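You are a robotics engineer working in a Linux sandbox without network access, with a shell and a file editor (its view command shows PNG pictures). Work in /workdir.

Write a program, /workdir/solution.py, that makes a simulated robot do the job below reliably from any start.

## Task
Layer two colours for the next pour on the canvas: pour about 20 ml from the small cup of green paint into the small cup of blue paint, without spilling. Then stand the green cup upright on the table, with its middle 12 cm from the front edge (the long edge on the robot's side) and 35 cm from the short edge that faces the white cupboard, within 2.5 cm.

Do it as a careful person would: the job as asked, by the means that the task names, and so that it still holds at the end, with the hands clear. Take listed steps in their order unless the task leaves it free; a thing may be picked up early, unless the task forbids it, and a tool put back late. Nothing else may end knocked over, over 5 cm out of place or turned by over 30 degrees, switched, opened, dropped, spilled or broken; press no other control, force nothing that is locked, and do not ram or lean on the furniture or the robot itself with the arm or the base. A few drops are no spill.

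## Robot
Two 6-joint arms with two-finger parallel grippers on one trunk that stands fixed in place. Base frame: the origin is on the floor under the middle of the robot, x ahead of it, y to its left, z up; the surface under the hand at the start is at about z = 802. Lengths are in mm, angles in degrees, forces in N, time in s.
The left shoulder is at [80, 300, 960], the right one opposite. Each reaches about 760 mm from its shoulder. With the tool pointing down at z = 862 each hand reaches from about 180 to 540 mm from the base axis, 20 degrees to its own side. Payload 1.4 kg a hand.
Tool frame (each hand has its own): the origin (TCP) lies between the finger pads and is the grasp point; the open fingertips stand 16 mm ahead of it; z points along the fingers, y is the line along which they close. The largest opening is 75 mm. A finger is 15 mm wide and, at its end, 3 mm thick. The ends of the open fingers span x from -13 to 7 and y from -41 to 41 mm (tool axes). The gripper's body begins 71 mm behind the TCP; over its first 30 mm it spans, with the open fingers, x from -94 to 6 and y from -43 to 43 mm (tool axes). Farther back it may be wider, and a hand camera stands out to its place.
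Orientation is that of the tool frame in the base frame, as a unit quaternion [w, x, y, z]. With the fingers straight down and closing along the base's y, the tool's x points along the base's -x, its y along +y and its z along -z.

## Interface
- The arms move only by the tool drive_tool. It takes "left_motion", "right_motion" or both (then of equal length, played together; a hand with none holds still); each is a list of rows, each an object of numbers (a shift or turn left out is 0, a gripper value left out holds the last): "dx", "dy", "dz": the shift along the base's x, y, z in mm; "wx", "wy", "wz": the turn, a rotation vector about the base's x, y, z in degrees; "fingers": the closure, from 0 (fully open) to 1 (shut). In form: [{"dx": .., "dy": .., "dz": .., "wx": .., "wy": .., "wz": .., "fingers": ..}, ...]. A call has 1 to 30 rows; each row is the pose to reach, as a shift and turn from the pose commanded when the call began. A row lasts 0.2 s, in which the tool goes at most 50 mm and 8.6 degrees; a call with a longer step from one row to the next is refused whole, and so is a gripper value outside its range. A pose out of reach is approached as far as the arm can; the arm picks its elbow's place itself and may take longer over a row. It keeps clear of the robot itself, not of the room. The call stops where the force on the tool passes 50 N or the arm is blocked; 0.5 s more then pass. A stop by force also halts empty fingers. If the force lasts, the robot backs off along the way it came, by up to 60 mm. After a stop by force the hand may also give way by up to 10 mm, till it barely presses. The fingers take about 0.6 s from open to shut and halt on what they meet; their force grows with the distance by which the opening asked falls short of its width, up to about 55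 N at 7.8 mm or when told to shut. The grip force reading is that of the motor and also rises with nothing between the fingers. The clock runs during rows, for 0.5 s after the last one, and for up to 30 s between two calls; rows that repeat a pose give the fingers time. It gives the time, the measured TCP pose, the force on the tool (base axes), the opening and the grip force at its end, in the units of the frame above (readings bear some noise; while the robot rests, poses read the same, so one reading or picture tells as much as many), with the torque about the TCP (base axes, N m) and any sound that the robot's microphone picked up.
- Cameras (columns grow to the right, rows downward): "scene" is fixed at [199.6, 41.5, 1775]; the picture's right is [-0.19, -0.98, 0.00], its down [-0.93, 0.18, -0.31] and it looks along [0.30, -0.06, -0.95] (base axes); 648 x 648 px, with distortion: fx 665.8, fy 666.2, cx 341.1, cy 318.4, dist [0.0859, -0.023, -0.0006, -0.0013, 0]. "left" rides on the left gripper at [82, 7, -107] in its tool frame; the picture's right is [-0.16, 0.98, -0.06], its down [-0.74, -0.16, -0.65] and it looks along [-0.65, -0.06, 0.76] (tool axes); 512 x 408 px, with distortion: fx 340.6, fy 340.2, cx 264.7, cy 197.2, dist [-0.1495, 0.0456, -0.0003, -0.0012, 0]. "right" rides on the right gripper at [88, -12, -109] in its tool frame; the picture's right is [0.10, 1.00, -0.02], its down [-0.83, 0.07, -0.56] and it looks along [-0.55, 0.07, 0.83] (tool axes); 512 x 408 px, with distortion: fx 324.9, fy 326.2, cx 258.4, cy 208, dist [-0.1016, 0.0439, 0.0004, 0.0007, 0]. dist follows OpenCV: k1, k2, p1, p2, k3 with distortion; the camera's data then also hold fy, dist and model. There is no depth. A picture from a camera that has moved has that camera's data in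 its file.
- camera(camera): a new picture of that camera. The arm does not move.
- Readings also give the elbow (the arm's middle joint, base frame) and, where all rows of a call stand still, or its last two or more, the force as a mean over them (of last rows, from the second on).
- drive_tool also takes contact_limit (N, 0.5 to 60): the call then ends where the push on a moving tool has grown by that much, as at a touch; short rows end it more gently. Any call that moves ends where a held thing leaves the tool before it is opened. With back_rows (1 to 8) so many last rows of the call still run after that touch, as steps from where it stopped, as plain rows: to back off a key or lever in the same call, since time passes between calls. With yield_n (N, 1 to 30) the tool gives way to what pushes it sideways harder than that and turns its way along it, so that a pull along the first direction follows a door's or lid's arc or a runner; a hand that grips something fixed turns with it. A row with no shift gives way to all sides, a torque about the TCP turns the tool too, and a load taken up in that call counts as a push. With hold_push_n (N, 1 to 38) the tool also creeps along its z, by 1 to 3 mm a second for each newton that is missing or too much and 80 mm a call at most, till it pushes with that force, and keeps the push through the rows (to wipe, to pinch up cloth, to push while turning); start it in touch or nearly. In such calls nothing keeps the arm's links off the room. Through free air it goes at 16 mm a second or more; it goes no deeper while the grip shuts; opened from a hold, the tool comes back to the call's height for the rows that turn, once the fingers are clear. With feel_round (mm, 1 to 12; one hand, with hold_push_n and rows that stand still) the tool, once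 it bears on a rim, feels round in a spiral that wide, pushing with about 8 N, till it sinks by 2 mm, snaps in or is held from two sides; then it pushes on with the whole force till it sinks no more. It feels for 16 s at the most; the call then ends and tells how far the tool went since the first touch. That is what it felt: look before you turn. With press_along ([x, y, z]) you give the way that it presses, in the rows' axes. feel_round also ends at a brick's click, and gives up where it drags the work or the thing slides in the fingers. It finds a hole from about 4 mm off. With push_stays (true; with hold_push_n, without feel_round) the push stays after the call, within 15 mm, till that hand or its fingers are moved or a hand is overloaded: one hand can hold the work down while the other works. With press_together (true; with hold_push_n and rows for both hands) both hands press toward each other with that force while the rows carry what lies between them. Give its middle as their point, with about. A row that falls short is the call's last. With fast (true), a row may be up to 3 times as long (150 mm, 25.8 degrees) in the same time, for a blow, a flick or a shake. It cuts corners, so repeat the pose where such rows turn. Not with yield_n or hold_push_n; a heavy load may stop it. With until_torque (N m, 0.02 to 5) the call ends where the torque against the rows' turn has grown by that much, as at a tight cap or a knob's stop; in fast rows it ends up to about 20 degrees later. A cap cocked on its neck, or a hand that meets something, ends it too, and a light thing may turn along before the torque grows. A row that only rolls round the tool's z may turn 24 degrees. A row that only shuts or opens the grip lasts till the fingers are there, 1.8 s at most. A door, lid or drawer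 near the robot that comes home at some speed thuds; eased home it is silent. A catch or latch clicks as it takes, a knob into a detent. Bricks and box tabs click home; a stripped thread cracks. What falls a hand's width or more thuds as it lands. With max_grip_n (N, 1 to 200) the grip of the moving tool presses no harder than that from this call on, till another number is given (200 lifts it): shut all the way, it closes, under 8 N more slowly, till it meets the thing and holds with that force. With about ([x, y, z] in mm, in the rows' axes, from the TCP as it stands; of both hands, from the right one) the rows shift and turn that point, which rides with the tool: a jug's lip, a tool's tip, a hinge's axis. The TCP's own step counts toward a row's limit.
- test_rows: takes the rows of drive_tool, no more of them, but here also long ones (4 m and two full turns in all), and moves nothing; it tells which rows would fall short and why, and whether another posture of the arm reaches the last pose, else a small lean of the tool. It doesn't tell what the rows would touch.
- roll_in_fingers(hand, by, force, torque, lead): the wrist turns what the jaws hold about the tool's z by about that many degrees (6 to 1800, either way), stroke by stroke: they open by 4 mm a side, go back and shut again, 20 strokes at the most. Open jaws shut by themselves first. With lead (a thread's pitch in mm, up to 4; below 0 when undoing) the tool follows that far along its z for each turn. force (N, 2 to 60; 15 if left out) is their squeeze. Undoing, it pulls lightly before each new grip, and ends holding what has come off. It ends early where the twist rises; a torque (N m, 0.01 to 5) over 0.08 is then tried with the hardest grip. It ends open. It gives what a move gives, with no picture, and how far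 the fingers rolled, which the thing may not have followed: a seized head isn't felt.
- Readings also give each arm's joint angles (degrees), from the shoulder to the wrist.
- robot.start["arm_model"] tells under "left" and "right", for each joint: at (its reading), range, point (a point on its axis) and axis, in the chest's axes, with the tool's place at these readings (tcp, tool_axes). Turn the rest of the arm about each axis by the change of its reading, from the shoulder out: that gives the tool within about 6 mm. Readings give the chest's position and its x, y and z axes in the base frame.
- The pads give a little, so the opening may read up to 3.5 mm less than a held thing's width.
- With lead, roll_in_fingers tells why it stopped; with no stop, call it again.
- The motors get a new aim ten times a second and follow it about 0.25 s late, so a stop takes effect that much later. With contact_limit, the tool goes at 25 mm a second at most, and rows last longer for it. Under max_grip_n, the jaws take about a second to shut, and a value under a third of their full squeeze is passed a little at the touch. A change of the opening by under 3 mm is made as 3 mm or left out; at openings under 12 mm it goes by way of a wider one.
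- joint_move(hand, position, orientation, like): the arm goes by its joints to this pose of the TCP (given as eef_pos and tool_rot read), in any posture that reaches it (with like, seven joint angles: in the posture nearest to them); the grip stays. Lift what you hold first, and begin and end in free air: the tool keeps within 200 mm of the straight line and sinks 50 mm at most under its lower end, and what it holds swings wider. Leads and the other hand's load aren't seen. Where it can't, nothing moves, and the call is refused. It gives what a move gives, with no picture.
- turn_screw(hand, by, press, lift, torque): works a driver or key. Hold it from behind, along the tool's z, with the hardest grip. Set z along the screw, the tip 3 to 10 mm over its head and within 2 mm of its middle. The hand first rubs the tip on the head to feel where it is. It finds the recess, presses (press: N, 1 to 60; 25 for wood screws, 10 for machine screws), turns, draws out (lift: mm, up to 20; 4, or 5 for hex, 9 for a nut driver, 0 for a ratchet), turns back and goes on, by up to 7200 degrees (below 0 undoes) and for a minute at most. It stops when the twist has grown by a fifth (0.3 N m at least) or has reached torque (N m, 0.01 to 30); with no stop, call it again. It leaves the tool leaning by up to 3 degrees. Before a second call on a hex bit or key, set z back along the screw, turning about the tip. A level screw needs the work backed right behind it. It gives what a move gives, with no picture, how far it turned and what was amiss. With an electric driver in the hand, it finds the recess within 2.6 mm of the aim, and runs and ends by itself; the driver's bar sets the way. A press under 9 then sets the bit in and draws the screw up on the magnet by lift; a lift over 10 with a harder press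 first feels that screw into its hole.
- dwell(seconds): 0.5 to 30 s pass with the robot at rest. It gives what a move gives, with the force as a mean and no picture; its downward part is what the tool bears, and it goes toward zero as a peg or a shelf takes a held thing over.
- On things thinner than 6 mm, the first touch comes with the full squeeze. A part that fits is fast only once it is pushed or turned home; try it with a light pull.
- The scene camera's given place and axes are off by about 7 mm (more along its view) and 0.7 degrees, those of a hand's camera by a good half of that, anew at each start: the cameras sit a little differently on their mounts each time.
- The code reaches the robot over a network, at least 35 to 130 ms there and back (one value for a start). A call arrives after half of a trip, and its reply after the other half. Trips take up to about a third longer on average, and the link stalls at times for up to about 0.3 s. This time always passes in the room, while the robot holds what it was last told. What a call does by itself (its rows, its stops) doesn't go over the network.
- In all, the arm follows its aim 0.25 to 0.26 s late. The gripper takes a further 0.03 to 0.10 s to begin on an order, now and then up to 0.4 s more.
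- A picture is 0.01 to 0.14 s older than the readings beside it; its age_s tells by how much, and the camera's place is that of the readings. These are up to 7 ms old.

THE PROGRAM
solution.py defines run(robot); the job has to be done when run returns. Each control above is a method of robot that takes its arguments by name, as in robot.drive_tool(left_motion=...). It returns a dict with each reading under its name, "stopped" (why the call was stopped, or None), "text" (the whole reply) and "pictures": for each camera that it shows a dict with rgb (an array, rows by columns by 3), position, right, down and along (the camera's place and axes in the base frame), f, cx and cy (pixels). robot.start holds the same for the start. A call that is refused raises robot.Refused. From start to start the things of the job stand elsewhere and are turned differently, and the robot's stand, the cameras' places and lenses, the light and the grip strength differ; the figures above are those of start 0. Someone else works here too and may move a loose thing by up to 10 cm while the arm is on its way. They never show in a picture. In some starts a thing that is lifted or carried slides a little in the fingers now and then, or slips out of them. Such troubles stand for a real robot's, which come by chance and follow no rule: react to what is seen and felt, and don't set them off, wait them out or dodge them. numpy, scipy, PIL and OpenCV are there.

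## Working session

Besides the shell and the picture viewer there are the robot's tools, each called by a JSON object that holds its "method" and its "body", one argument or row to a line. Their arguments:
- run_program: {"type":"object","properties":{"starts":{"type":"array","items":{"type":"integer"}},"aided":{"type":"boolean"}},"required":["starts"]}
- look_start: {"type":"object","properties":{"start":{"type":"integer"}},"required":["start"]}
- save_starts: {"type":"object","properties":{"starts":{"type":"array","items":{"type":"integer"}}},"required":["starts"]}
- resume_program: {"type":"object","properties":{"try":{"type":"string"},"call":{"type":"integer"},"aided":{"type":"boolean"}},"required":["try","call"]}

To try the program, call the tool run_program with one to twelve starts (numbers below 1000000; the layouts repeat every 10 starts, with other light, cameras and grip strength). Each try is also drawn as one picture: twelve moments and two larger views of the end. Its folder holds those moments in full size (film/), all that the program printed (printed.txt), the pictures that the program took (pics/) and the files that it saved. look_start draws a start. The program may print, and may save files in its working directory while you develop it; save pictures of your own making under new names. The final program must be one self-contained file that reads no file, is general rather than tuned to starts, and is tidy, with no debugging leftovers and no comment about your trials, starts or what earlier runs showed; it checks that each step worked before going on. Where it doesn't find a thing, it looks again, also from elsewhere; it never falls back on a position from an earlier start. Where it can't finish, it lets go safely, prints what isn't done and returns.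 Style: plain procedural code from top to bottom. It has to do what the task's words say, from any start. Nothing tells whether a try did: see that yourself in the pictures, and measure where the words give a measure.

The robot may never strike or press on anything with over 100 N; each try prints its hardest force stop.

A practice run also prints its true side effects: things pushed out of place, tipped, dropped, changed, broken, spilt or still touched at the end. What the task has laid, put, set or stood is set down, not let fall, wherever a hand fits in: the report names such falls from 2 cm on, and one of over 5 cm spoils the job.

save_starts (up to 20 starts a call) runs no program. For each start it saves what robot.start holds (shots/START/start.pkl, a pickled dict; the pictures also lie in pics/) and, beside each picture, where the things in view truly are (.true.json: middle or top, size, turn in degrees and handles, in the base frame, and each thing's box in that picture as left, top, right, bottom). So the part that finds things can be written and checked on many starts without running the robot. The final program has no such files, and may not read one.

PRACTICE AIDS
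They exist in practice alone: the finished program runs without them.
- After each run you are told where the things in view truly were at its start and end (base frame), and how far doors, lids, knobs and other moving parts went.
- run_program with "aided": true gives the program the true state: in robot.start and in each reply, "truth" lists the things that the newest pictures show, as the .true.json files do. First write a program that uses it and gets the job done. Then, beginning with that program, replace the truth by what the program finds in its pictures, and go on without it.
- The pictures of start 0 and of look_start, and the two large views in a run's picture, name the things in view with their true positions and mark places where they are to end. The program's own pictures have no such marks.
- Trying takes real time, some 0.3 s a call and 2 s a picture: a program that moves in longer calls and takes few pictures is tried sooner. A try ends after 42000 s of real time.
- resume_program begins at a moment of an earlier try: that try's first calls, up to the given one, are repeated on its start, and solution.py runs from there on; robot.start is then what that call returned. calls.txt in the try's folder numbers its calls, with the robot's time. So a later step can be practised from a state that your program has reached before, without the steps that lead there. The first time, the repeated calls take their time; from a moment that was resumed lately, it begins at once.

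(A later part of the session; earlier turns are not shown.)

```bash
cd /workdir && cat src/c_cup.py src/d_table.py
```

```text
# ---------------------------------------------------------------- seeing the cups

def colour_mask(picture, colour):
    """From 0 to 1, how well each pixel fits a paint's colour."""
    smooth = cv2.GaussianBlur(picture["rgb"].astype(np.float32) / 255, (0, 0), 0.7)
    hue, saturation, value = cv2.split(cv2.cvtColor(smooth, cv2.COLOR_RGB2HSV))
    low, high = HUES[colour]
    return (np.clip(np.minimum(hue - low, high - hue) / 8 + 0.5, 0, 1) * np.clip((saturation - 0.25) / 0.15, 0, 1)
            * np.clip((value * saturation - 0.04) / 0.04, 0, 1))


def cup_silhouette(picture, cup):
    """Mask of the pixels that a cup covers; cup is the frame of its foot in the camera's frame."""
    angles = np.linspace(0, 2 * np.pi, 40)
    points = np.r_[ring(FOOT_RADIUS, 0, angles), ring(RIM_RADIUS + LIP, CUP_HEIGHT - LIP, angles)]
    mask = np.zeros(picture["rgb"].shape[:2], np.float32)
    fill_hull(mask, project(picture, apply(cup, points)), 1)
    return mask


def cup_outline(cup):
    """Points of the cup's outline as the camera sees it, and their outward normals, in the cup's frame."""
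    eye = inverse(cup)[:3, 3]
    facing = np.arctan2(eye[1], eye[0])
    half = np.arccos(np.clip((FOOT_RADIUS + WALL_SLOPE * eye[2]) / np.hypot(eye[0], eye[1]), -1, 1))
    angles = np.linspace(-np.pi, np.pi, 80, endpoint=False)
    points, normals = [], []
    for radius, height, way in ((RIM_RADIUS, CUP_HEIGHT - LIP, 1), (FOOT_RADIUS - LIP, LIP, -1)):
        above = np.sign(eye[2] - height)
        arc = facing + angles[way * above * (np.abs(angles) - half) >= 0]
        middle = ring(radius, height, arc)
        normal = unit(np.cross(ring(1, 0, arc + np.pi / 2), eye - middle)) * above
        points.append(middle + LIP * normal)
        normals.append(normal)
    if half > 0.6:
        heights = np.linspace(4, CUP_HEIGHT - 10, 16)
        for angle in (facing - half, facing + half):
            points.append(ring(FOOT_RADIUS + WALL_SLOPE * heights, heights, angle + 0 * heights))
            normals.append(ring(1, -WALL_SLOPE, angle + 0 * heights))
    return np.concatenate(points), np.concatenate(normals)


def peak(scores):
    """Place of each row's maximum, between the samples, and its height."""
    rows = np.arange(len(scores))
    best = np.clip(scores.argmax(axis=1), 1, scores.shape[1] - 2)
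    before, top, after = (scores[rows, best + shift] for shift in (-1, 0, 1))
    return best + np.clip((after - before) / np.maximum(2 * (2 * top - before - after), 1e-6), -1, 1), top


def nudged(cup, change):
    """A cup's frame after a shift (mm) and a tilt (degrees) about its own middle."""
    middle = UP * CUP_HEIGHT / 2
    return cup @ frame(middle + change[:3], rot([change[3], change[4], 0])) @ frame(-middle)


def fit_cup(picture, mask, free, guess, spread):
    """Fit the cup's outline to the edges of its colour, near a guess that is good to spread (mm, degrees).

    Gives the cup's frame, the edge points that bear it out, and their share of the visible outline.
    """
    rgb = picture["rgb"].astype(np.float32)
    logs = np.log(cv2.GaussianBlur(rgb, (0, 0), 1.0) + 8)
    tint = logs[..., 1] - logs[..., 0]  # still shows where the wall mirrors the room at a grazing angle
    size = picture["f"] * RIM_RADIUS / np.linalg.norm(guess[:3, 3])
    change = np.zeros(5)
    for reach in (0.25, 0.18, 0.12, 0.08, 0.05, 0.03):
        points, normals = cup_outline(nudged(guess, change))
        pixels = project(picture, apply(nudged(guess, change), points))
        outward = unit(project(picture, apply(nudged(guess, change), points + 0.1 * normals)) - pixels)
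        width = np.ceil(max(reach * size, 2)) + 3
        steps = np.arange(-width, width + 0.1, 0.5)
        lines = pixels[:, None] + outward[:, None] * steps[:, None]
        slope = np.linalg.norm(gaussian_filter1d(sample(rgb, lines), 1.5, axis=1, order=1), axis=2)[:, 6:-6]
        inside = np.max([sample(mask, lines - outward[:, None] * size * depth) * weight
                         for depth, weight in ((0, 1), (0.1, 0.9), (0.2, 0.8), (0.3, 0.7))], axis=0)[:, :-12]
        beyond = np.min([sample(tint, lines + outward[:, None] * size * depth) for depth in (0.1, 0.2, 0.3)], axis=0)
        outside = np.maximum(sample(mask, lines), np.clip((sample(tint, lines) - beyond - 0.05) / 0.15, 0, 1))[:, 12:]
        place, strength = peak(np.log1p(slope) * inside * (1.15 - outside) * (1 - 0.3 * (steps[6:-6] / width) ** 2))
        place = peak(slope * (np.abs(np.arange(slope.shape[1]) - place[:, None]) < 3))[0]
        edges = pixels + outward * (steps[6] + 0.5 * place[:, None])
        visible = sample(free, lines)[:, np.abs(steps) <= 4].min(axis=1) > 0.9
        good = visible & (strength > 0.3) & (sample(free, edges[None])[0] > 0.9)
        if good.sum() < 20:
            return None

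        def misses(trial):
            return ((project(picture, apply(nudged(guess, trial), points)) - edges) * outward).sum(axis=1)

        weight = good.astype(float)
        for _ in range(3):
            change = least_squares(lambda x: np.r_[weight * misses(x), x / spread], change, method="lm").x
            weight = good / (1 + (misses(change) / max(0.3 * reach * size, 1.0)) ** 2)
    good &= np.abs(misses(change)) < max(1.3, 0.025 * size)
    return {"cup": nudged(guess, change), "points": points[good], "edges": edges[good], "outward": outward[good],
            "share": good.sum() / visible.sum(), "whole": good.mean()}


def find_cup_near(picture, colour, free, guess, spread, search):
    """Find a cup up to search degrees away from where it is expected in a picture."""
    mask = colour_mask(picture, colour)
    shape = cup_silhouette(picture, guess)
    if shape.sum() < 100:
        return None
    border = cv2.dilate(shape, np.ones((15, 15), np.uint8))
    x, y, w, h = cv2.boundingRect(border.astype(np.uint8))
    pad = int(picture["f"] * np.radians(search))
    evidence = np.pad((2 * mask - 1) * free, pad)[y:y + h + 2 * pad, x:x + w + 2 * pad]
    match = cv2.matchTemplate(evidence, (2 * shape - border)[y:y + h, x:x + w], cv2.TM_CCORR)
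    shift = np.array(cv2.minMaxLoc(match)[3]) - pad
    middle = np.array([x + w / 2, y + h / 2])
    swing = np.degrees(np.cross(*rays(picture, [middle, middle + shift])))
    centre = apply(guess, UP * CUP_HEIGHT / 2)
    fit = fit_cup(picture, mask, free, frame(rot(swing) @ centre - centre) @ guess, np.repeat(spread, [3, 2]))
    return fit if fit and fit["share"] > 0.6 and fit["whole"] > 0.4 else None


def on_plane(picture, camera, pixels, height):
    """Where the viewing rays of pixels meet a level plane."""
    directions = rays(picture, pixels) @ camera[:3, :3].T
    return camera[:3, 3] + directions * (height - camera[2, 3]) / np.minimum(directions[:, 2:], -0.05)


def find_cup_anywhere(picture, camera, free, colour, table, spread):
    """Find the cup of a colour that stands upright on the table, among all patches of that colour."""
    mask = colour_mask(picture, colour)
    patches = cv2.morphologyEx((mask * free > 0.5).astype(np.uint8), cv2.MORPH_OPEN, np.ones((5, 5), np.uint8))
    _, _, stats, middles = cv2.connectedComponentsWithStats(patches)
    best, best_score = None, 0.5
    for area, middle in zip(stats[1:, cv2.CC_STAT_AREA], middles[1:]):
        foot = on_plane(picture, camera, middle, table + 0.6 * CUP_HEIGHT)[0] - UP * 0.6 * CUP_HEIGHT
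        guess = inverse(camera) @ frame(foot)
        if not 0.45 < area / max(cup_silhouette(picture, guess).sum(), 1) < 2.2:
            continue
        fit = find_cup_near(picture, colour, free, guess, spread, 2)
        if fit:
            shape = cup_silhouette(picture, fit["cup"])
            inner = cv2.erode(shape, np.ones((5, 5), np.uint8)) * free > 0
            outer = cv2.dilate(shape, np.ones((13, 13), np.uint8)) > cv2.dilate(shape, np.ones((7, 7), np.uint8))
            score = fit["whole"] * mask[inner].mean() ** 2 * (1 - 0.5 * mask[outer].mean())
            if score > best_score:
                best, best_score = fit, score
    return best


# ---------------------------------------------------------------- seeing the paint

def inner_radius(height):
    return FOOT_RADIUS - WALL + WALL_SLOPE * height


def volume_at(level):
    """Millilitres in an upright cup that is filled to a level."""
    return np.pi * (inner_radius(level) ** 3 - inner_radius(WALL) ** 3) / (3000 * WALL_SLOPE)


def volume_kept(tilt):
    """Millilitres that stay in a tilted cup once the paint has stopped running."""
    heights = np.linspace(WALL, CUP_HEIGHT, 200)
    radii, tilt = inner_radius(heights), np.radians(tilt)
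    dry = np.clip((radii[-1] - ((CUP_HEIGHT - heights) * np.cos(tilt) + PAINT_HEAD) / np.sin(tilt)) / radii, -1, 1)
    return np.mean(radii ** 2 * (np.arccos(dry) - dry * np.sqrt(1 - dry ** 2))) * (CUP_HEIGHT - WALL) / 1000


def paint_level(picture, cup, up, low=5.0, high=42.0):
    """Height of the line that the paint draws round the wall of a nearly upright cup; up is in the cup's axes."""
    eye = inverse(cup)[:3, 3]
    arc = np.linspace(-1.05, 1.05, 96)
    angles = np.arctan2(eye[1], eye[0]) + np.r_[arc, np.pi + 1.2 * arc]
    heights = np.arange(low - 4, high + 4, 0.125)
    grid = heights[:, None] - inner_radius(heights)[:, None] * (ring(1, 0, angles) @ up) / up[2]
    wall = ring(inner_radius(grid), grid, angles + 0 * grid)
    pixels = project(picture, apply(cup, wall))
    unrolled = sample(np.sqrt(picture["rgb"].astype(np.float32) + 10), pixels).reshape(len(heights), 24, 8, 3).mean(axis=2)
    blur = max(0.4, np.linalg.norm(eye) / picture["f"]) / 0.125
    step = np.linalg.norm(gaussian_filter1d(unrolled, blur, axis=0, order=1), axis=2)

    clear = cv2.erode(cup_silhouette(picture, cup), np.ones((9, 9), np.uint8), borderValue=0)
    rim = project(picture, apply(cup, ring(RIM_RADIUS, CUP_HEIGHT - LIP, np.linspace(0, 2 * np.pi, 60))))
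    cv2.polylines(clear, [np.round(rim).astype(np.int32)], True, 0, int(5 + 4 * picture["f"] / np.linalg.norm(eye)))
    usable = sample(clear, pixels[:, 4::8]) > 0.9
    if usable.mean() < 0.4:
        return None
    step = np.where(usable, np.log1p(np.minimum(step / np.median(step[usable]), 8)), np.log(2.5)).astype(np.float32)

    leans = np.mgrid[-1.8:1.81:0.15, -1.8:1.81:0.15].reshape(2, -1).T
    shifts = np.round(leans @ ring(1, 0, angles[4::8])[:, :2].T / 0.125).astype(int)
    rows = np.arange(32, len(heights) - 32)
    scores = step[rows[:, None, None] + shifts, np.arange(24)].mean(axis=2) - 0.05 * (leans ** 2).sum(axis=1)
    row, lean = np.unravel_index(scores.argmax(), scores.shape)
    note("    level", heights[rows[row]], leans[lean], scores.max(), scores[np.abs(rows - rows[row]) > 16].max())
    return heights[rows[row]] if scores.max() > 1.1 else None


# ---------------------------------------------------------------- seeing the table

def top_view(picture, camera, free, points):
    """Colours of a grid of points on the table, and which of them the camera sees."""
    pixels = project(picture, apply(inverse(camera), points))
    return sample(picture["rgb"].astype(np.float32), pixels), sample(free, pixels) > 0.99


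def find_edge(view, table_frame, depth, span, skew):
    """Find where the dark table ends against the lighter floor.

    The edge is sought along the frame's y within span, up to depth either side of its origin and up to skew
    degrees askew, with the floor toward x. Gives the two ends of the stretch that was seen.
    """
    across, along = np.arange(-depth - 150, depth + 150, 2.0), np.arange(*span, 4.0)
    points = np.stack([*np.meshgrid(across, along), np.zeros((len(along), len(across)))], axis=-1)
    rgb, seen = top_view(*view, apply(table_frame, points))
    seen = cv2.erode(seen.astype(np.uint8), np.ones((5, 13), np.uint8)) > 0
    logs = cv2.blur(np.log(rgb + 8), (3, 3))
    inner, outer = np.roll(logs, 3, axis=1), np.roll(logs, -3, axis=1)
    lighter = (outer - inner).mean(axis=2)
    step = lighter + 3 * (outer - inner).std(axis=2)
    lasts = np.abs(np.roll(logs, -7, axis=1) - outer).max(axis=2) < 0.08 + 0.3 * step
    floor_like = (outer.max(axis=2) < np.log(200)) & (outer.std(axis=2) < 0.3)
    votes = np.tanh(np.maximum(step - 0.08, 0) / 0.25) * (seen & lasts & floor_like)

    rows, columns = np.arange(len(along))[:, None], np.flatnonzero(np.abs(across) <= depth)
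    best, line = 0.0, None
    for angle in np.arange(-skew, skew + 0.1, 0.4):
        lines = columns + np.round(along * np.tan(np.radians(angle)) / 2).astype(int)[:, None]
        support, length = votes[rows, lines].sum(axis=0), seen[rows, lines].sum(axis=0)
        dark = (votes * np.clip(5.3 - inner.mean(axis=2), 0, 1.5))[rows, lines].sum(axis=0)
        scores = dark * support / (length + 10) * (support > 18) * (support > 0.3 * length)
        if scores.max() > best:
            best, line = scores.max(), lines[:, scores.argmax()]
    if line is None:
        return None
    found = votes[rows[:, 0], line] > 0.3
    x = (across[line] + 2 * (peak(gaussian_filter1d(step, 1.0)[rows, line[:, None] + np.arange(-4, 5)])[0] - 4))[found]
    y = along[found]
    offset, slope = least_squares(lambda p: p[0] + p[1] * y - x, np.polyfit(y, x, 1)[::-1], loss="cauchy").x
    ends = np.array([[offset + slope * end, end, 0] for end in np.percentile(y, [8, 92])])
    eye = apply(inverse(table_frame), view[1][:3, 3])
    overhang = max(eye[0] - offset - slope * eye[1], 0)
    ends[:, 0] -= overhang * TABLE_THICKNESS / eye[2]  # from beyond the edge, the top's dark side shows too
    return apply(table_frame, ends)
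```

```bash
cd /workdir && cat src/e_arm.py dev/e3.py dev/dbg.py
```

```text
# ---------------------------------------------------------------- the arms

def tool_axes(heading, pitch):
    """Axes of a tool that points along a heading, pitch degrees below the level, and closes level."""
    return rot([0, 0, heading]) @ rot([0, pitch + 90, 0])


def joints(state, hand):
    return np.array(state["now"][hand + "_joint angles"], float)[JOINTS]


def forward(state, hand, angles):
    """The tool's frame that the motors report at these joint angles."""
    model = state["start"]["arm_model"][hand]
    pose = frame(state["start"]["chest position"])
    for joint, angle in zip(JOINTS, angles):
        turn = rot(np.multiply(model["axis"][joint], angle - model["at"][joint]))
        pose = pose @ frame(model["point"][joint] - turn @ model["point"][joint], turn)
    return pose @ frame(model["tcp"], np.transpose(model["tool_axes"]))


def true_tool(state, hand, angles=None, errors=None):
    """The tool's frame with the arm's estimated errors (joint offsets and a shift) taken into account."""
    angles = joints(state, hand) if angles is None else angles
    errors = state["errors"][hand] if errors is None else errors
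    return frame(errors[6:]) @ forward(state, hand, angles + errors[:6])


def solve_joints(state, hand, target, guess=None):
    """Joint readings that bring the tool truly to a frame, and by how much it would fall short."""
    low, high = np.array([[-80, -30, 28, -79, 12, -108], [80, 105, 160, 79, 168, 108]], float)

    def misses(angles):
        pose = true_tool(state, hand, angles)
        return np.r_[pose[:3, 3] - target[:3, 3], 200 * (pose[:3, :3] - target[:3, :3]).ravel()]

    guess = np.array([20, 40, 80, 20, 90, 0], float) if guess is None else guess
    solution = least_squares(misses, np.clip(guess, low + 1, high - 1), bounds=(low, high), xtol=1e-4, ftol=1e-3)
    return solution.x, np.linalg.norm(solution.fun)


def drive(state, hand, rows, **options):
    state["now"] = state["robot"].drive_tool(**{hand + "_motion": rows}, **options)
    return state["now"]["stopped"]


def row_of(shift, turn):
    return dict(zip(("dx", "dy", "dz", "wx", "wy", "wz"), map(float, np.r_[shift, turn])))


def move(state, hand, target, pace=1.0, corrections=0, **options):
    """Ease the tool along a line to a true frame and take out its lag. Gives why it was stopped, if it was."""
    goal = forward(state, hand, solve_joints(state, hand, target)[0])
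    for attempt in range(corrections + 1):
        here = forward(state, hand, joints(state, hand))
        shift, turn = goal[:3, 3] - here[:3, 3], turn_of(goal @ inverse(here))
        if attempt and np.linalg.norm(shift) < 1.5 and np.linalg.norm(turn) < 0.5:
            break
        count = int(np.hypot(np.linalg.norm(shift) / 30, np.linalg.norm(turn) / 5) / pace) + 2
        shares = np.r_[(1 - np.cos(np.linspace(0, np.pi, count + 1))) / 2, 1]
        for first in range(0, count + 1, 30):
            rows = [row_of(shift * share, turn * share) for share in shares[first + 1:first + 31] - shares[first]]
            if drive(state, hand, rows, **options):
                return state["now"]["stopped"]
    return None


def set_gap(state, hand, gap, **options):
    drive(state, hand, [{"fingers": float(1 - gap / OPENING)}] * 3, **options)


# ---------------------------------------------------------------- looking and calibrating

def look(state, name):
    """A new picture, with the camera's best known frame and the part of the view that is free."""
    picture = state["robot"].camera(camera=name)["pictures"][name]
    if name == "scene":
        return picture, camera_frame(picture), np.ones(picture["rgb"].shape[:2], np.float32)
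    mount = state["mounts"][name]
    return picture, true_tool(state, name) @ mount, clear_of_hand(picture, inverse(mount), state["now"][name + "_finger_gap"])


def find_fingertip(picture, tip, root):
    """Pixel of a dark finger's end against a light background, from the expected pixels of its end and root."""
    grey = cv2.GaussianBlur(picture["rgb"].astype(np.float32).max(axis=2), (0, 0), 0.7)
    near = cv2.circle(np.zeros(grey.shape, np.uint8), (int(tip[0]), int(tip[1])), 50, 1, -1) > 0
    dark, light = np.percentile(grey[near], [1, 50])
    if light < 1.7 * dark:
        return None
    _, labels, stats, _ = cv2.connectedComponentsWithStats((near & (grey < (light + dark) / 2)).astype(np.uint8))
    pixels = np.argwhere(labels == 1 + stats[1:, cv2.CC_STAT_AREA].argmax())[:, ::-1]
    end = pixels[np.argsort(pixels @ (tip - root))[-8:]].mean(axis=0)
    return end if np.linalg.norm(end - tip) < 35 else None


def calibrate_mount(state, hand):
    """Hold the open fingers up against the light and correct the camera's seat from where it sees their ends."""
    mount = state["mounts"][hand]
    for pitch in (4, -8, 14, -2):
        move(state, hand, frame([480, 300 * SIDES[hand], TABLE_NOMINAL + 290], tool_axes(0, pitch)))
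        picture = look(state, hand)[0]
        half = state["now"][hand + "_finger_gap"] / 2
        tips = np.array([np.add(FINGERTIP, [0, half, 0]) * [1, side, 1] for side in (-1, 1)])
        roots = np.array([[3, side * (half + 4), -25] for side in (-1, 1)])
        seen = [find_fingertip(picture, *project(picture, apply(inverse(mount), pair))) for pair in zip(tips, roots)]
        if any(pixel is None for pixel in seen):
            continue

        def misses(x):
            pixels = project(picture, apply(inverse(frame(x[:3]) @ mount @ frame(axes=rot(x[3:]))), tips))
            return np.r_[(pixels - seen).ravel(), x[:3] / 3.0, x[3:] / 0.3]

        solution = least_squares(misses, np.zeros(6))
        note("mount", hand, pitch, solution.x, solution.cost)
        if solution.cost < 15:
            state["mounts"][hand] = frame(solution.x[:3]) @ mount @ frame(axes=rot(solution.x[3:]))
            return
    raise Unfinished(f"the {hand} camera did not see its own fingertips")


def calibrate_arm(state, hand):
    """Estimate the arm's errors from all its camera's sightings of cups that stood at known places."""
    def misses(errors):
        parts = [errors / ARM_ERROR_SPREAD]
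        for angles, cup, foot in state["sightings"][hand]:
            camera = true_tool(state, hand, angles, errors) @ state["mounts"][hand]
            sight = apply(camera @ cup, UP * CUP_HEIGHT / 2) - camera[:3, 3]
            miss = sight + camera[:3, 3] - foot - UP * CUP_HEIGHT / 2
            distance = np.linalg.norm(sight)
            parts += [np.cross(miss, unit(sight)) / (1 + distance / 200), [miss @ unit(sight) / (1 + (distance / 170) ** 2)],
                      np.degrees((camera @ cup)[:2, 2]) / (1 + distance / 250)]
        return np.concatenate(parts)

    state["errors"][hand] = least_squares(misses, state["errors"][hand], loss="soft_l1", f_scale=2.0,
                                          x_scale=ARM_ERROR_SPREAD).x


def read_tool(r, hand):
    w, x, y, z = r[hand + "_tool_rot"]
    return frame(r[hand + "_eef_pos"], Rotation.from_quat([x, y, z, w]).as_matrix())

def pinch(foot, heading, pitch, side, depth):
    wall = frame(foot, rot([0, 0, heading])) @ frame([0, side * (RIM_RADIUS - 0.5), CUP_HEIGHT], rot([-side * np.degrees(WALL_SLOPE), 0, 0]))
    ahead = depth / np.tan(np.radians(pitch)) / 2 - 2
    return wall @ frame([ahead, 0, -depth], tool_axes(0, pitch)) @ frame([-FINGERTIP[0], 0, -FINGERTIP[2]])

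def sight(state, hand, search=12, spread=(30, 6)):
    picture, camera, free = look(state, hand)
    seen = {}
    for colour, foot in state["cups"].items():
        fit = find_cup_near(picture, colour, free, inverse(camera) @ frame(foot), spread, search)
        if fit:
            state["sightings"][hand].append((joints(state, hand), fit["cup"], foot)); seen[colour] = fit
            note("  pre", colour, (camera @ fit["cup"])[:3, 3] - foot, np.degrees((camera @ fit["cup"])[:2, 2]), fit["share"], fit["whole"])
    calibrate_arm(state, hand)
    camera = true_tool(state, hand) @ state["mounts"][hand]
    out = {c: apply(camera @ f["cup"], UP * 40) - UP * 40 for c, f in seen.items()}
    note("sight", len(LOG) - 1, state["errors"][hand], {c: out[c] - state["cups"][c] for c in out})
    return out

def run(robot):
    st = robot.start
    state = {"robot": robot, "start": st, "now": st, "errors": {h: np.zeros(9) for h in SIDES}, "sightings": {h: [] for h in SIDES},
             "mounts": {h: inverse(read_tool(st, h)) @ camera_frame(st["pictures"][h]) for h in SIDES}, "cups": {}}
    for h in SIDES: calibrate_mount(state, h); move(state, h, frame([330, 330 * SIDES[h], 980], tool_axes(0, 65)))
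    picture, camera, free = look(state, "scene")
    for c in HUES:
        f = find_cup_anywhere(picture, camera, free, c, TABLE_NOMINAL, (4, 0.2)); state["cups"][c] = (camera @ f["cup"])[:3, 3]
        note(c, state["cups"][c], tr(state, c + " paint cup"))
    G, B = state["cups"]["green"], state["cups"]["blue"]
    h, side, pitch = "right", -1, 42
    head = np.degrees(np.arctan2(G[1] - 300 * SIDES[h], G[0] - 60)) - 5
    u = rot([0, 0, head])[:, 0]
    def show(tag):
        look(state, h); r = state["now"]; note(tag, len(LOG) - 1, r["t"], joints(state, h), r[h + "_finger_gap"], r[h + "_gripper_force"], r[h + "_ft_force"], tr(state))
    move(state, h, frame(G - 200 * u + UP * 150, tool_axes(head + 15, 65))); sight(state, h)
    move(state, h, frame(G - 70 * u + UP * 110, tool_axes(head, 60))); g = sight(state, h)["green"]
    move(state, h, frame(UP * 40 - 35 * u) @ pinch(g, head, pitch, side, 16), corrections=1); g = sight(state, h)["green"]
    set_gap(state, h, 30)
    move(state, h, frame(UP * 28) @ pinch(g, head, pitch, side, 16), corrections=1); show("above")
    T = pinch(g, head, pitch, side, 16)
    move(state, h, T, pace=.2, corrections=2); show("down")
    set_gap(state, h, 0, max_grip_n=25); show("shut")
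    move(state, "left", frame(B + [-60, 140, 130], tool_axes(-60, 68))); sight(state, "left")
    move(state, h, frame(UP * 20) @ T, pace=.2); show("lift")
    H = inverse(T) @ frame(g, rot([0, 0, head]))
    move(state, h, frame(UP * 70) @ T, pace=.3); show("lift"); look(state, "left")
    head = np.degrees(np.arctan2(B[1] - 300 * SIDES[h], B[0] - 60)) + 5
    def pour(t, z=35): return frame(B + UP * (52 + z), rot([0, 0, head])) @ frame([0, side * 10, 0], rot([side * t, 0, 0])) @ frame([0, side * 35, -52]) @ inverse(H)
    move(state, h, pour(0, 70), pace=.3); show("over"); look(state, "left")
    for t in (30, 40, 44, 48, 52, 56, 56, 56, 56, 30):
        move(state, h, pour(t), pace=.3, corrections=1); look(state, "left"); show(f"tilt{t}")
    move(state, h, pour(0, 70), pace=.3); show("over"); look(state, "left")
    move(state, h, frame(UP * 70) @ T, pace=.3)
    move(state, h, frame(UP * 10) @ T, pace=.3, corrections=1); show("low")
    for k in range(3):
        drive(state, h, [row_of([0, 0, -2 * i], [0, 0, 0]) for i in range(1, 8 if k < 2 else 4)], contact_limit=5); show("set")
    set_gap(state, h, 30); show("open")
    move(state, h, frame(UP * 60) @ T, pace=.3); show("away")


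import pickle
np.set_printoptions(precision=1, suppress=True, linewidth=200)
LOG = []; MOVES = []
def note(*a):
    open("out.txt", "a").write(" ".join(f"{x:.2f}" if isinstance(x, (float, np.floating)) else str(x) for x in a) + "\n")
_look = look
def look(state, name):
    r = _look(state, name)
    import sys
    LOG.append(dict(name=name, by=sys._getframe(1).f_code.co_name, picture=r[0], camera=r[1], free=r[2].astype(np.uint8), now={k: v for k, v in state["now"].items() if k != "pictures"},
                    mounts=dict(state["mounts"]), errors=dict(state["errors"]), cups=dict(state.get("cups", {})), held=state.get("held")))
    return r
_drive = drive
def drive(state, hand, rows, **o):
    r = _drive(state, hand, rows, **o)
    MOVES.append((hand, rows, o, {k: v for k, v in state["now"].items() if k not in ("pictures", "text")}))
    for k in state["now"]:
        if "reach" in k: note("SHORT", state["now"]["t"], state["now"][k])
    if r: note("STOPPED", state["now"]["t"], r)
    for k in state["now"]:
        if "sound" in k or "hear" in k: note("SOUND", state["now"]["t"], state["now"][k])
    return r
def tr(state, n="green paint cup"):
    t = [x for x in state["now"].get("truth", []) if x["name"] == n]
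    return {k: v for k, v in t[0].items() if k not in ("name", "size", "box")} if t else None
_run = run
def run(robot):
    try: _run(robot)
    finally: pickle.dump((LOG, {k: v for k, v in robot.start.items()}, MOVES), open("log.pkl", "wb"))
```

```bash
cd /workdir && for f in v.py vl.py lev0.py t7.py tab.py mont.py lag.py t1.py; do echo "=== $f"; cat dev/$f; done; cat runs/006_start3/out.txt | cut -c1-250; ls runs/006_start3; nproc; free -g
```

```text
=== v.py
"""usage: v.py RUN START indices(a,b or a-b) ncols [scale]  -> v/l.png"""
import sys,glob;sys.path.insert(0,'/workdir/dev')
from mont import *
def L(n,s='*'): return pickle.load(open(glob.glob(f'/workdir/runs/{int(n):03d}_start{s}/log.pkl')[0],'rb'))
def src():
    g={}
    for f in sorted(glob.glob('/workdir/src/*.py')): exec(compile(open(f).read(),f,'exec'),g)
    g['note']=lambda *a:None
    return g
np.set_printoptions(precision=1,suppress=True,linewidth=200)
if __name__=='__main__':
    log=L(sys.argv[1],sys.argv[2])[0];ids=[]
    for t in sys.argv[3].split(','):
        a=list(map(int,t.split('-')));ids+=range(a[0],min(a[-1]+1,len(log)))
    sc=float(sys.argv[5]) if len(sys.argv)>5 else 1;ims=[]
    for i in ids:
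        e=log[i];im=e['picture']['rgb']
        im=cv2.resize(im,(408,408),interpolation=cv2.INTER_AREA) if e['name']=='scene' else im[::-1,::-1]
        im=cv2.resize(im,None,fx=sc,fy=sc,interpolation=cv2.INTER_AREA if sc<1 else cv2.INTER_CUBIC);cv2.putText(im,f"{i}{e['name'][0]}",(3,18),0,.6,(255,255,0),2);ims.append(im)
    save('/workdir/v/l.png',grid(ims,int(sys.argv[4])))
=== vl.py
import sys;sys.path.insert(0,'dev')
from mont import *
import glob
def log(n): return pickle.load(open(glob.glob(f'/workdir/runs/{int(n):03d}_*/log.pkl')[0],'rb'))
if __name__=='__main__':
    L=log(sys.argv[1]);cams=sys.argv[2].split(',');ims=[]
    tags=sys.argv[4].split(',') if len(sys.argv)>4 else None
    for tag,c,r,_ in L:
        if c in cams and (tags is None or tag in tags):
            im=r['pictures'][c]['rgb'].copy();cv2.putText(im,tag+c,(3,20),0,.7,(255,255,0),2);ims.append(im)
    save('v/l.png',grid(ims,int(sys.argv[3])))
def logs(n,s): return pickle.load(open(f'/workdir/runs/{int(n):03d}_start{s}/log.pkl','rb'))
=== lev0.py
import sys;sys.path.insert(0,'dev')
from v import *
log,st,MV=L(6,3);globals().update(src())
ims=[];ov=[]
for i,col in [(10,'green'),(13,'green'),(35,'green'),(37,'green'),(4,'green'),(5,'green'),(14,'blue'),(36,'blue')]:
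    e=log[i];p=e['picture'];C=e['camera']
    guess=inverse(log[min(i,8) if col=='green' else i]['camera'])@frame(e['cups'][col]);fr=e['free'].astype(np.float32)
    if col=='green' and i>8: f=fit_cup(p,colour_mask(p,col),fr*0+1,guess@frame([3,-5,0]),np.repeat((8,3),(3,2)))
    else: f=find_cup_near(p,col,fr,guess,(30,6),10)
    T=f['cup'];up=(C@T)[2,:3]
    print(i,round(f['share'],2),round(f['whole'],2),T[:3,3],np.degrees(up[:2]),inverse(T)[:3,3])
    eye=inverse(T)[:3,3];a=np.arctan2(eye[1],eye[0])+np.linspace(-np.pi/2,1.5*np.pi,400);z=np.arange(56,-2,-.25)[:,None]+0*a
    x=sample(p['rgb'].astype(np.float32),project(p,apply(T,ring(FOOT_RADIUS-WALL+WALL_SLOPE*z,z,a+0*z))))
    x=np.clip((x-np.median(x,(0,1)))*5+110,0,255).astype(np.uint8);x[24::40,:12]=255;cv2.putText(x,str(i),(20,20),0,.6,(255,255,0),2);ims.append(x)
    x=np.clip(p['rgb']*2.,0,255).astype(np.uint8)
    for q in project(p,apply(T,cup_outline(T)[0])): cv2.circle(x,tuple(map(int,q.round())),1,(255,255,0),-1)
    for q in f['edges']: cv2.circle(x,tuple(map(int,q.round())),1,(255,0,0),-1)
    ov.append(x[50:282,100:500][::-1,::-1])
save('v/l.png',grid(ov[:4]+ims,4))
=== t7.py
import sys,time;sys.path.insert(0,'dev')
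from v import *;from tab import truth,goal
globals().update(src());Z=[]
for s in sorted(int(x.split('/')[-1]) for x in glob.glob('shots/*')):
    p=load(s)['pictures']['scene'];T=truth(s);view=(p,camera_frame(p),np.ones((648,648),np.float32));C=view[1];t0=time.time()
    F={c:find_cup_anywhere(*view,c,802,(12,.3)) for c in HUES}
    if not all(F.values()): print(s,'MISS',{c:bool(f) for c,f in F.items()});continue
    z=np.array([(C@F[c]['cup'])[2,3] for c in HUES]);tz=T['painting table']['foot_top_z'][1]
    P={c:on_plane(p,C,project(p,apply(F[c]['cup'],UP*35)),802+35)[0,:2] for c in HUES};Q={c:np.array(T[c+' paint cup']['centre'][:2]) for c in HUES}
    e=find_edge(view,frame([310,0,802],rot([0,0,180])),150,(-400,400),14)
    if e is None: print(s,'no front');continue
    u=unit(e[1]-e[0])[:2];vv=np.array([-u[1],u[0]]);corner,gl=goal(T['painting table']);a=np.radians(T['painting table']['yaw']);U=np.array([np.cos(a),np.sin(a)]);V=np.array([-U[1],U[0]])
    d=(P['green']-e[0,:2])@vv;D=(Q['green']-corner)@V
    e2=find_edge(view,frame(np.r_[e[0,:2]+u*(540-e[0,:2]@u),802],rot([0,0,np.degrees(np.arctan2(u[1],u[0]))]))@frame([0,350,0]),130,(-340,350),1.2)
    zz=C[2,3]-(C[2,3]-802)*D/d;Z.append([zz-802,*(z-802)])
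    print(s,'z',z-802,'ideal %.0f'%(zz-802),'dG',P['green']-Q['green'],'yaw %.1f'%(np.degrees(np.arctan2(u[1],u[0])-a)),'front %.1f len %.0f'%(d-D,np.linalg.norm(e[1]-e[0])),'short',None if e2 is None else '%.1f len %.0f'%((e2.mean(0)[:2]-P['green'])@u-(corner-Q['green'])@U,np.linalg.norm(e2[1]-e2[0])))
Z=np.array(Z);print(Z.mean(0),Z.std(0),(Z-Z[:,:1]).mean(0),(Z-Z[:,:1]).std(0),np.linalg.lstsq(np.c_[Z[:,1:],np.ones(len(Z))],Z[:,0],rcond=None)[0])
=== tab.py
import json,pickle,numpy as np,sys
def truth(s):
    T={}
    for c in ['scene','left','right']:
        for t in json.load(open(f'/workdir/shots/{s}/pics/000_{c}.true.json'))['things']: T.setdefault(t['name'],t)
    return T
def goal(t):
    a=np.radians(t['yaw']);u=np.array([np.cos(a),np.sin(a)]);v=np.array([-u[1],u[0]])
    c=np.array(t['centre'][:2]);corner=c+u*t['size'][0]/2-v*t['size'][1]/2
    return corner,corner-350*u+120*v
if __name__=='__main__':
  for s in range(20):
    T=truth(s);d=pickle.load(open(f'shots/{s}/start.pkl','rb'));p=d['pictures']['scene']
    g,b,t,sc=T['green paint cup'],T['blue paint cup'],T['painting table'],T['scale']
    print(s,'G',g['centre'],g['size'],'B',b['centre'],b['size'],'T',t['yaw'],t['size'],t['foot_top_z'][1],np.round(goal(t)).tolist(),'S',sc['centre'][:2],sc['yaw'],'cam',p['position'],p['f'],p['rgb'].shape)
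=== mont.py
import pickle,cv2,numpy as np,sys
def load(s): return pickle.load(open(f'/workdir/shots/{s}/start.pkl','rb'))
def grid(ims,n):
    h=max(i.shape[0] for i in ims);w=max(i.shape[1] for i in ims)
    ims=[np.pad(i,((0,h-i.shape[0]),(0,w-i.shape[1]),(0,0))) for i in ims]
    while len(ims)%n: ims.append(np.zeros_like(ims[0]))
    return np.vstack([np.hstack(ims[i:i+n]) for i in range(0,len(ims),n)])
def save(p,im): cv2.imwrite(p,np.ascontiguousarray(im[:,:,::-1]))
if __name__=='__main__':
    for k,ss in enumerate([range(0,6),range(6,12)]):
        ims=[]
        for s in ss:
            im=load(s)['pictures']['scene']['rgb'].copy()
            cv2.putText(im,str(s),(10,640),0,1,(255,255,0),2);ims.append(im)
        save(f'v/m{k}.png',grid(ims,3))
=== lag.py
import sys;sys.path.insert(0,'dev')
from v import *
log,st,MV=L(sys.argv[1],sys.argv[2]);globals().update(src());h=sys.argv[3]
state={'start':st,'now':st,'errors':{h:np.zeros(9)}}
q=joints(state,h);C=forward(state,h,q)
for i,(hand,rows,o,r) in enumerate(MV):
    if hand!=h: continue
    if r['stopped']: break
    w=rows[-1];C=frame(C[:3,3]+[w.get(k,0) for k in ('dx','dy','dz')],rot([w.get(k,0) for k in ('wx','wy','wz')])@C[:3,:3])
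    state['now']=r;q1=joints(state,h)
    qc=least_squares(lambda a:((forward(state,h,a)-C)*[200,200,200,1]).ravel(),q1).x
    print(r['t'],'dq',' '.join(f'{x:5.1f}' for x in q1-q),'| lag',' '.join(f'{x:5.2f}' for x in qc-q1),'|',np.array(r.get(h+'_mean force')));q=q1
=== t1.py
import sys,time;sys.path.insert(0,'dev')
from vl import *;from tab import truth
for f in ['a_head','b_geom','c_cup']: exec(open(f'src/{f}.py').read())
def toolf(r,h):
    w,x,y,z=r[h+'_tool_rot'];return frame(r[h+'_eef_pos'],Rotation.from_quat([x,y,z,w]).as_matrix())
if __name__=='__main__':
  OBS=[];ims=[]
  for s in [0,1,4,5]:
    T=truth(s);n=0;t0=time.time()
    for tag,h,r,rd in logs(3,s):
        if tag[0]!='c': continue
        p=r['pictures'][h];C=camera_frame(p);free=clear_of_hand(p,inverse(C)@toolf(rd,h),75);im=p['rgb'].copy();im[cv2.Canny((free*255).astype(np.uint8),1,1)>0]=255
        for col in ['green','blue']:
            W=frame(np.array(T[col+' paint cup']['centre'])-[0,0,26])
            f=find_cup_near(p,col,free,inverse(C)@W,(30,6),12)
            if f:
                OBS.append(dict(s=s,h=h,tag=tag,col=col,W=W,fit=f,p=p,rd=rd));n+=1
                for q in f['edges']: cv2.circle(im,tuple(map(int,np.round(q))),1,(255,0,0),-1)
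        if s==1 and int(tag[1:])<6: ims.append(cv2.resize(im,None,fx=.75,fy=.75))
    print(s,n,time.time()-t0)
  pickle.dump(OBS,open('dev/obs.pkl','wb'));save('v/l.png',grid(ims,4))
  print(np.percentile([o['fit']['share'] for o in OBS],[5,25,50,75]))
mount left 4 [-1.4  1.  -0.7 -0.   0.  -0. ] 0.23
mount right 4 [-0.6  3.3  0.3 -0.   0.1  0. ] 0.71
green [653.7 -14.5 810.9] {'centre': [644.0, -19.0, 824.0], 'yaw': 36.0, 'tilt': 0, 'foot_top_z': [798.0, 850.0]}
blue [540.7  60.3 812.9] {'centre': [531.0, 59.0, 824.0], 'yaw': 137.0, 'tilt': 0, 'foot_top_z': [798.0, 850.0]}
  pre green [-26.8  -2.5 -18.3] [4.5 0.9] 1.00 1.00
  pre blue [-26.6  -6.5 -15.3] [4.4 1.3] 0.97 0.90
sight 3 [-0.2 -0.3 -0.7 -2.7  0.8  0.8 -0.2 -0.2 -1.4] {'green': array([-1. ,  0.5,  1.4]), 'blue': array([ 0.7, -0.9, -0.7])}
  pre green [ 2.4 -8.3  1.3] [-0.2 -1.4] 1.00 1.00
  pre blue [ 4.7 -9.5 -1.3] [-1.7 -1.4] 0.95 0.64
sight 4 [ 0.9  0.1 -1.1 -1.9  2.6  2.8  1.7  3.6  2. ] {'green': array([-1.7, -2.5,  1.8]), 'blue': array([ 1.6, -0.6, -0.9])}
  pre green [ 3.8 -0.2 -3. ] [ 0.2 -0.1] 0.89 0.89
sight 5 [ 1.  -0.  -0.3 -2.9  2.8  3.1 -1.1  2.5  5.3] {'green': array([ 1.4, -0.7, -1.9])}
above 6 30.60 [19.5 62.6 42.1 29.8 81.3  2.9] 30.10 0.20 [-3.5, -0.6, 1.0] {'centre': [644.0, -19.0, 824.0], 'yaw': 36.0, 'tilt': 0, 'foot_top_z': [798.0, 850.0]}
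down 7 35.60 [19.5 64.  48.4 23.3 81.6  3.1] 30.10 0.10 [2.3, 0.2, -2.2] {'centre': [643.0, -20.0, 824.0], 'yaw': 36.0, 'tilt': 0, 'foot_top_z': [798.0, 850.0]}
shut 8 37.80 [19.4 63.7 48.4 23.3 81.7  3. ] 5.80 25.60 [3.9, 1.8, 0.4] {'centre': [644.0, -25.0, 825.0], 'yaw': 37.0, 'tilt': 1, 'foot_top_z': [798.0, 852.0]}
  pre green [-17.   -8.6 -23.1] [ 1.  -0.4] 0.71 0.71
  pre blue [-18.6   5.6 -15.9] [ 4.  -1.9] 1.00 1.00
sight 9 [-0.2 -0.6 -0.9 -1.2  0.1  2.1 -1.5 -1.8  2.7] {'green': array([ 3.1, -6.5, -1.7]), 'blue': array([-0. ,  2.3,  0.1])}
lift 10 43.80 [19.6 63.5 45.  27.7 81.8  3.1] 5.80 25.40 [-0.2, -0.6, -2.6] {'centre': [642.0, -26.0, 839.0], 'yaw': 37.0, 'tilt': 2, 'foot_top_z': [812.0, 867.0]}
lift 11 46.20 [19.4 63.5 27.9 41.6 81.6  3.1] 5.80 25.80 [-7.0, -2.2, -1.7] {'centre': [650.0, -22.0, 917.0], 'yaw': 38.0, 'tilt': 2, 'foot_top_z': [890.0, 945.0]}
over 13 50.90 [23.6 51.1 56.2 31.2 69.  -8. ] 5.80 25.50 [5.8, 2.6, 0.1] {'centre': [564.0, 18.0, 891.0], 'yaw': 58.0, 'tilt': 3, 'foot_top_z': [863.0, 919.0]}
tilt30 16 57.80 [ 32.7  43.3  71.   17.7  95.1 -25.3] 5.80 25.80 [5.4, 2.4, -0.3] {'centre': [567.0, 13.0, 890.0], 'yaw': 58.0, 'tilt': 29, 'foot_top_z': [846.0, 934.0]}
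tilt40 18 61.40 [ 36.   42.1  73.9  13.5 103.7 -30.8] 5.80 25.60 [4.5, 2.2, -1.5] {'centre': [566.0, 15.0, 897.0], 'yaw': 56.0, 'tilt': 39, 'foot_top_z': [850.0, 945.0]}
tilt44 20 64.30 [ 37.2  41.9  75.   11.7 107.1 -33.3] 5.80 25.90 [5.7, 4.4, 0.0] {'centre': [566.0, 15.0, 900.0], 'yaw': 56.0, 'tilt': 43, 'foot_top_z': [851.0, 948.0]}
tilt48 22 66.00 [ 38.5  41.8  75.6  10.1 110.5 -36.1] 5.80 25.20 [4.6, 2.3, -0.9] {'centre': [567.0, 15.0, 905.0], 'yaw': 55.0, 'tilt': 47, 'foot_top_z': [855.0, 955.0]}
tilt52 24 68.80 [ 39.8  41.6  77.5   6.9 113.8 -39.3] 5.80 25.70 [-2.0, -2.1, -2.0] {'centre': [565.0, 15.0, 906.0], 'yaw': 54.0, 'tilt': 51, 'foot_top_z': [856.0, 957.0]}
tilt56 26 71.70 [ 41.1  41.6  77.7   4.1 117.5 -41.8] 5.80 25.40 [-0.1, 0.6, 0.6] {'centre': [567.0, 18.0, 918.0], 'yaw': 53.0, 'tilt': 55, 'foot_top_z': [868.0, 968.0]}
tilt56 28 74.40 [ 41.   41.9  78.7   4.4 116.7 -42.2] 5.80 25.40 [-3.8, -3.2, -0.2] {'centre': [563.0, 17.0, 908.0], 'yaw': 53.0, 'tilt': 55, 'foot_top_z': [857.0, 958.0]}
tilt56 30 76.80 [ 41.   41.9  78.    4.6 116.8 -42. ] 5.80 25.00 [-0.4, -0.3, 1.1] {'centre': [565.0, 18.0, 911.0], 'yaw': 53.0, 'tilt': 55, 'foot_top_z': [860.0, 962.0]}
tilt56 32 78.20 [ 41.   42.   78.    4.6 116.8 -42. ] 5.80 25.00 [-0.4, 0.1, 1.2] {'centre': [565.0, 18.0, 910.0], 'yaw': 53.0, 'tilt': 55, 'foot_top_z': [860.0, 961.0]}
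tilt30 34 84.20 [ 32.7  43.3  71.1  17.9  95.2 -24.7] 5.80 25.30 [-5.7, -2.1, -1.2] {'centre': [565.0, 15.0, 889.0], 'yaw': 58.0, 'tilt': 29, 'foot_top_z': [845.0, 933.0]}
over 35 89.50 [23.8 49.2 57.  31.  69.4 -8.5] 5.80 24.80 [-5.8, -1.7, -1.4] {'centre': [563.0, 20.0, 906.0], 'yaw': 58.0, 'tilt': 1, 'foot_top_z': [879.0, 933.0]}
low 37 97.60 [19.5 63.4 46.3 25.2 81.5  3.4] 5.80 25.20 [-0.1, -0.1, 0.0] {'centre': [645.0, -23.0, 838.0], 'yaw': 37.0, 'tilt': 1, 'foot_top_z': [810.0, 865.0]}
STOPPED 99.10 stopped in row 4 (right hand): the force on the tool changed by as much as was asked; the commanded pose now lies on the row's line, as far along as the tool got
set 38 99.10 [19.5 63.4 46.4 25.3 81.5  3.4] 5.80 24.60 [-4.6, -0.7, 0.1] {'centre': [645.0, -23.0, 837.0], 'yaw': 37.0, 'tilt': 1, 'foot_top_z': [810.0, 864.0]}
STOPPED 100.10 stopped in row 2 (right hand): the force on the tool changed by as much as was asked; the commanded pose now lies on the row's line, as far along as the tool got
set 39 100.10 [19.5 63.4 46.8 25.5 81.6  3.4] 5.80 24.50 [-3.3, -2.0, -1.2] {'centre': [643.0, -25.0, 834.0], 'yaw': 37.0, 'tilt': 1, 'foot_top_z': [807.0, 861.0]}
STOPPED 101.30 stopped in row 3 (right hand): the force on the tool changed by as much as was asked; the commanded pose now lies on the row's line, as far along as the tool got
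set 40 101.30 [19.6 63.4 46.6 25.8 81.6  3.5] 5.80 24.70 [8.0, 3.1, 0.3] {'centre': [643.0, -25.0, 834.0], 'yaw': 37.0, 'tilt': 1, 'foot_top_z': [807.0, 861.0]}
open 41 102.70 [19.5 63.6 46.2 25.8 81.6  3.4] 29.80 0.00 [-4.7, -1.7, 0.7] {'centre': [643.0, -24.0, 824.0], 'yaw': 37.0, 'tilt': 0, 'foot_top_z': [798.0, 850.0]}
away 42 105.10 [19.6 64.3 34.8 36.3 81.7  3.2] 29.80 0.10 [-2.8, -0.6, -1.9] {'centre': [643.0, -24.0, 824.0], 'yaw': 37.0, 'tilt': 0, 'foot_top_z': [798.0, 850.0]}
calls.txt
film
film.png
log.pkl
out.txt
pics
printed.txt
solution.py
2
               total        used        free      shared  buff/cache   available
Mem:               3           0           3           0           0           3
Swap:              0           0           0
```

View /workdir/start0/pics/000_scene.png

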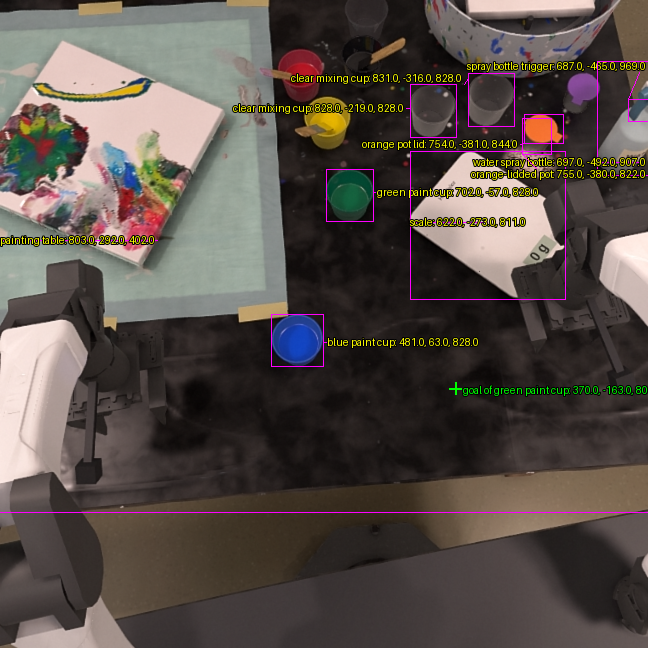

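```bash
cd /workdir && sed -i 's|^    eye=inverse(T)\[:3,3\];a=|    globals()["note"]=print;paint_level.__globals__["note"]=print;print("   L",paint_level(p,T,up))\n&|' dev/lev0.py && python3 dev/lev0.py
```

```text
10 0.73 0.73 [ 16.4 -35.9 145.7] [-1.   5.7] [-112.4  -79.    62.6]
    level 19.5 [-0.2  0.1] 2.1178221263885497 1.242250678062439
   L 19.5
13 0.92 0.92 [ 15.1 -37.1 147.6] [-0.8  2.4] [-113.9  -83.4   58.8]
    level 20.375 [-0.2  0.9] 1.924386643409729 1.3173287773132325
   L 20.375
35 0.91 0.91 [ 15.1 -37.1 147.9] [0.9 1.9] [-114.   -83.4   59.5]
    level 15.625 [-0.   0.4] 2.062544267654419 1.35024329662323
   L 15.625
37 0.88 0.88 [ 15.  -37.2 147.7] [1.1 2.4] [-113.4  -83.1   60.5]
    level 15.75 [0.1 0.3] 2.1358306503295896 1.1686296319961547
   L 15.75
4 1.0 1.0 [-35.3 -68.1 247.2] [0.5 1.5] [-186.7  -63.9  167.6]
    level 19.75 [ 0.4 -0. ] 1.7166135721206666 1.3504594345092773
   L 19.75
5 0.96 0.96 [  5.4 -76.6 196.6] [0.4 0.6] [-151.7 -102.9  104.6]
    level 20.0 [-0.2  0.1] 2.0420937099456786 1.490555941581726
   L 20.0
14 1.0 1.0 [-13.1 -58.1 339.4] [-1.5  0.2] [-116.9  250.1  206.1]
    level 24.125 [-0.2 -0.5] 1.8036533784866333 1.5816598653793335
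   L 24.125
36 1.0 1.0 [-13.1 -58.1 339.4] [-1.4  0. ] [-116.6  249.5  207.1]
    level 27.75 [-0.2 -0.6] 1.6422113027572631 1.2949633331298829
   L 27.75
```

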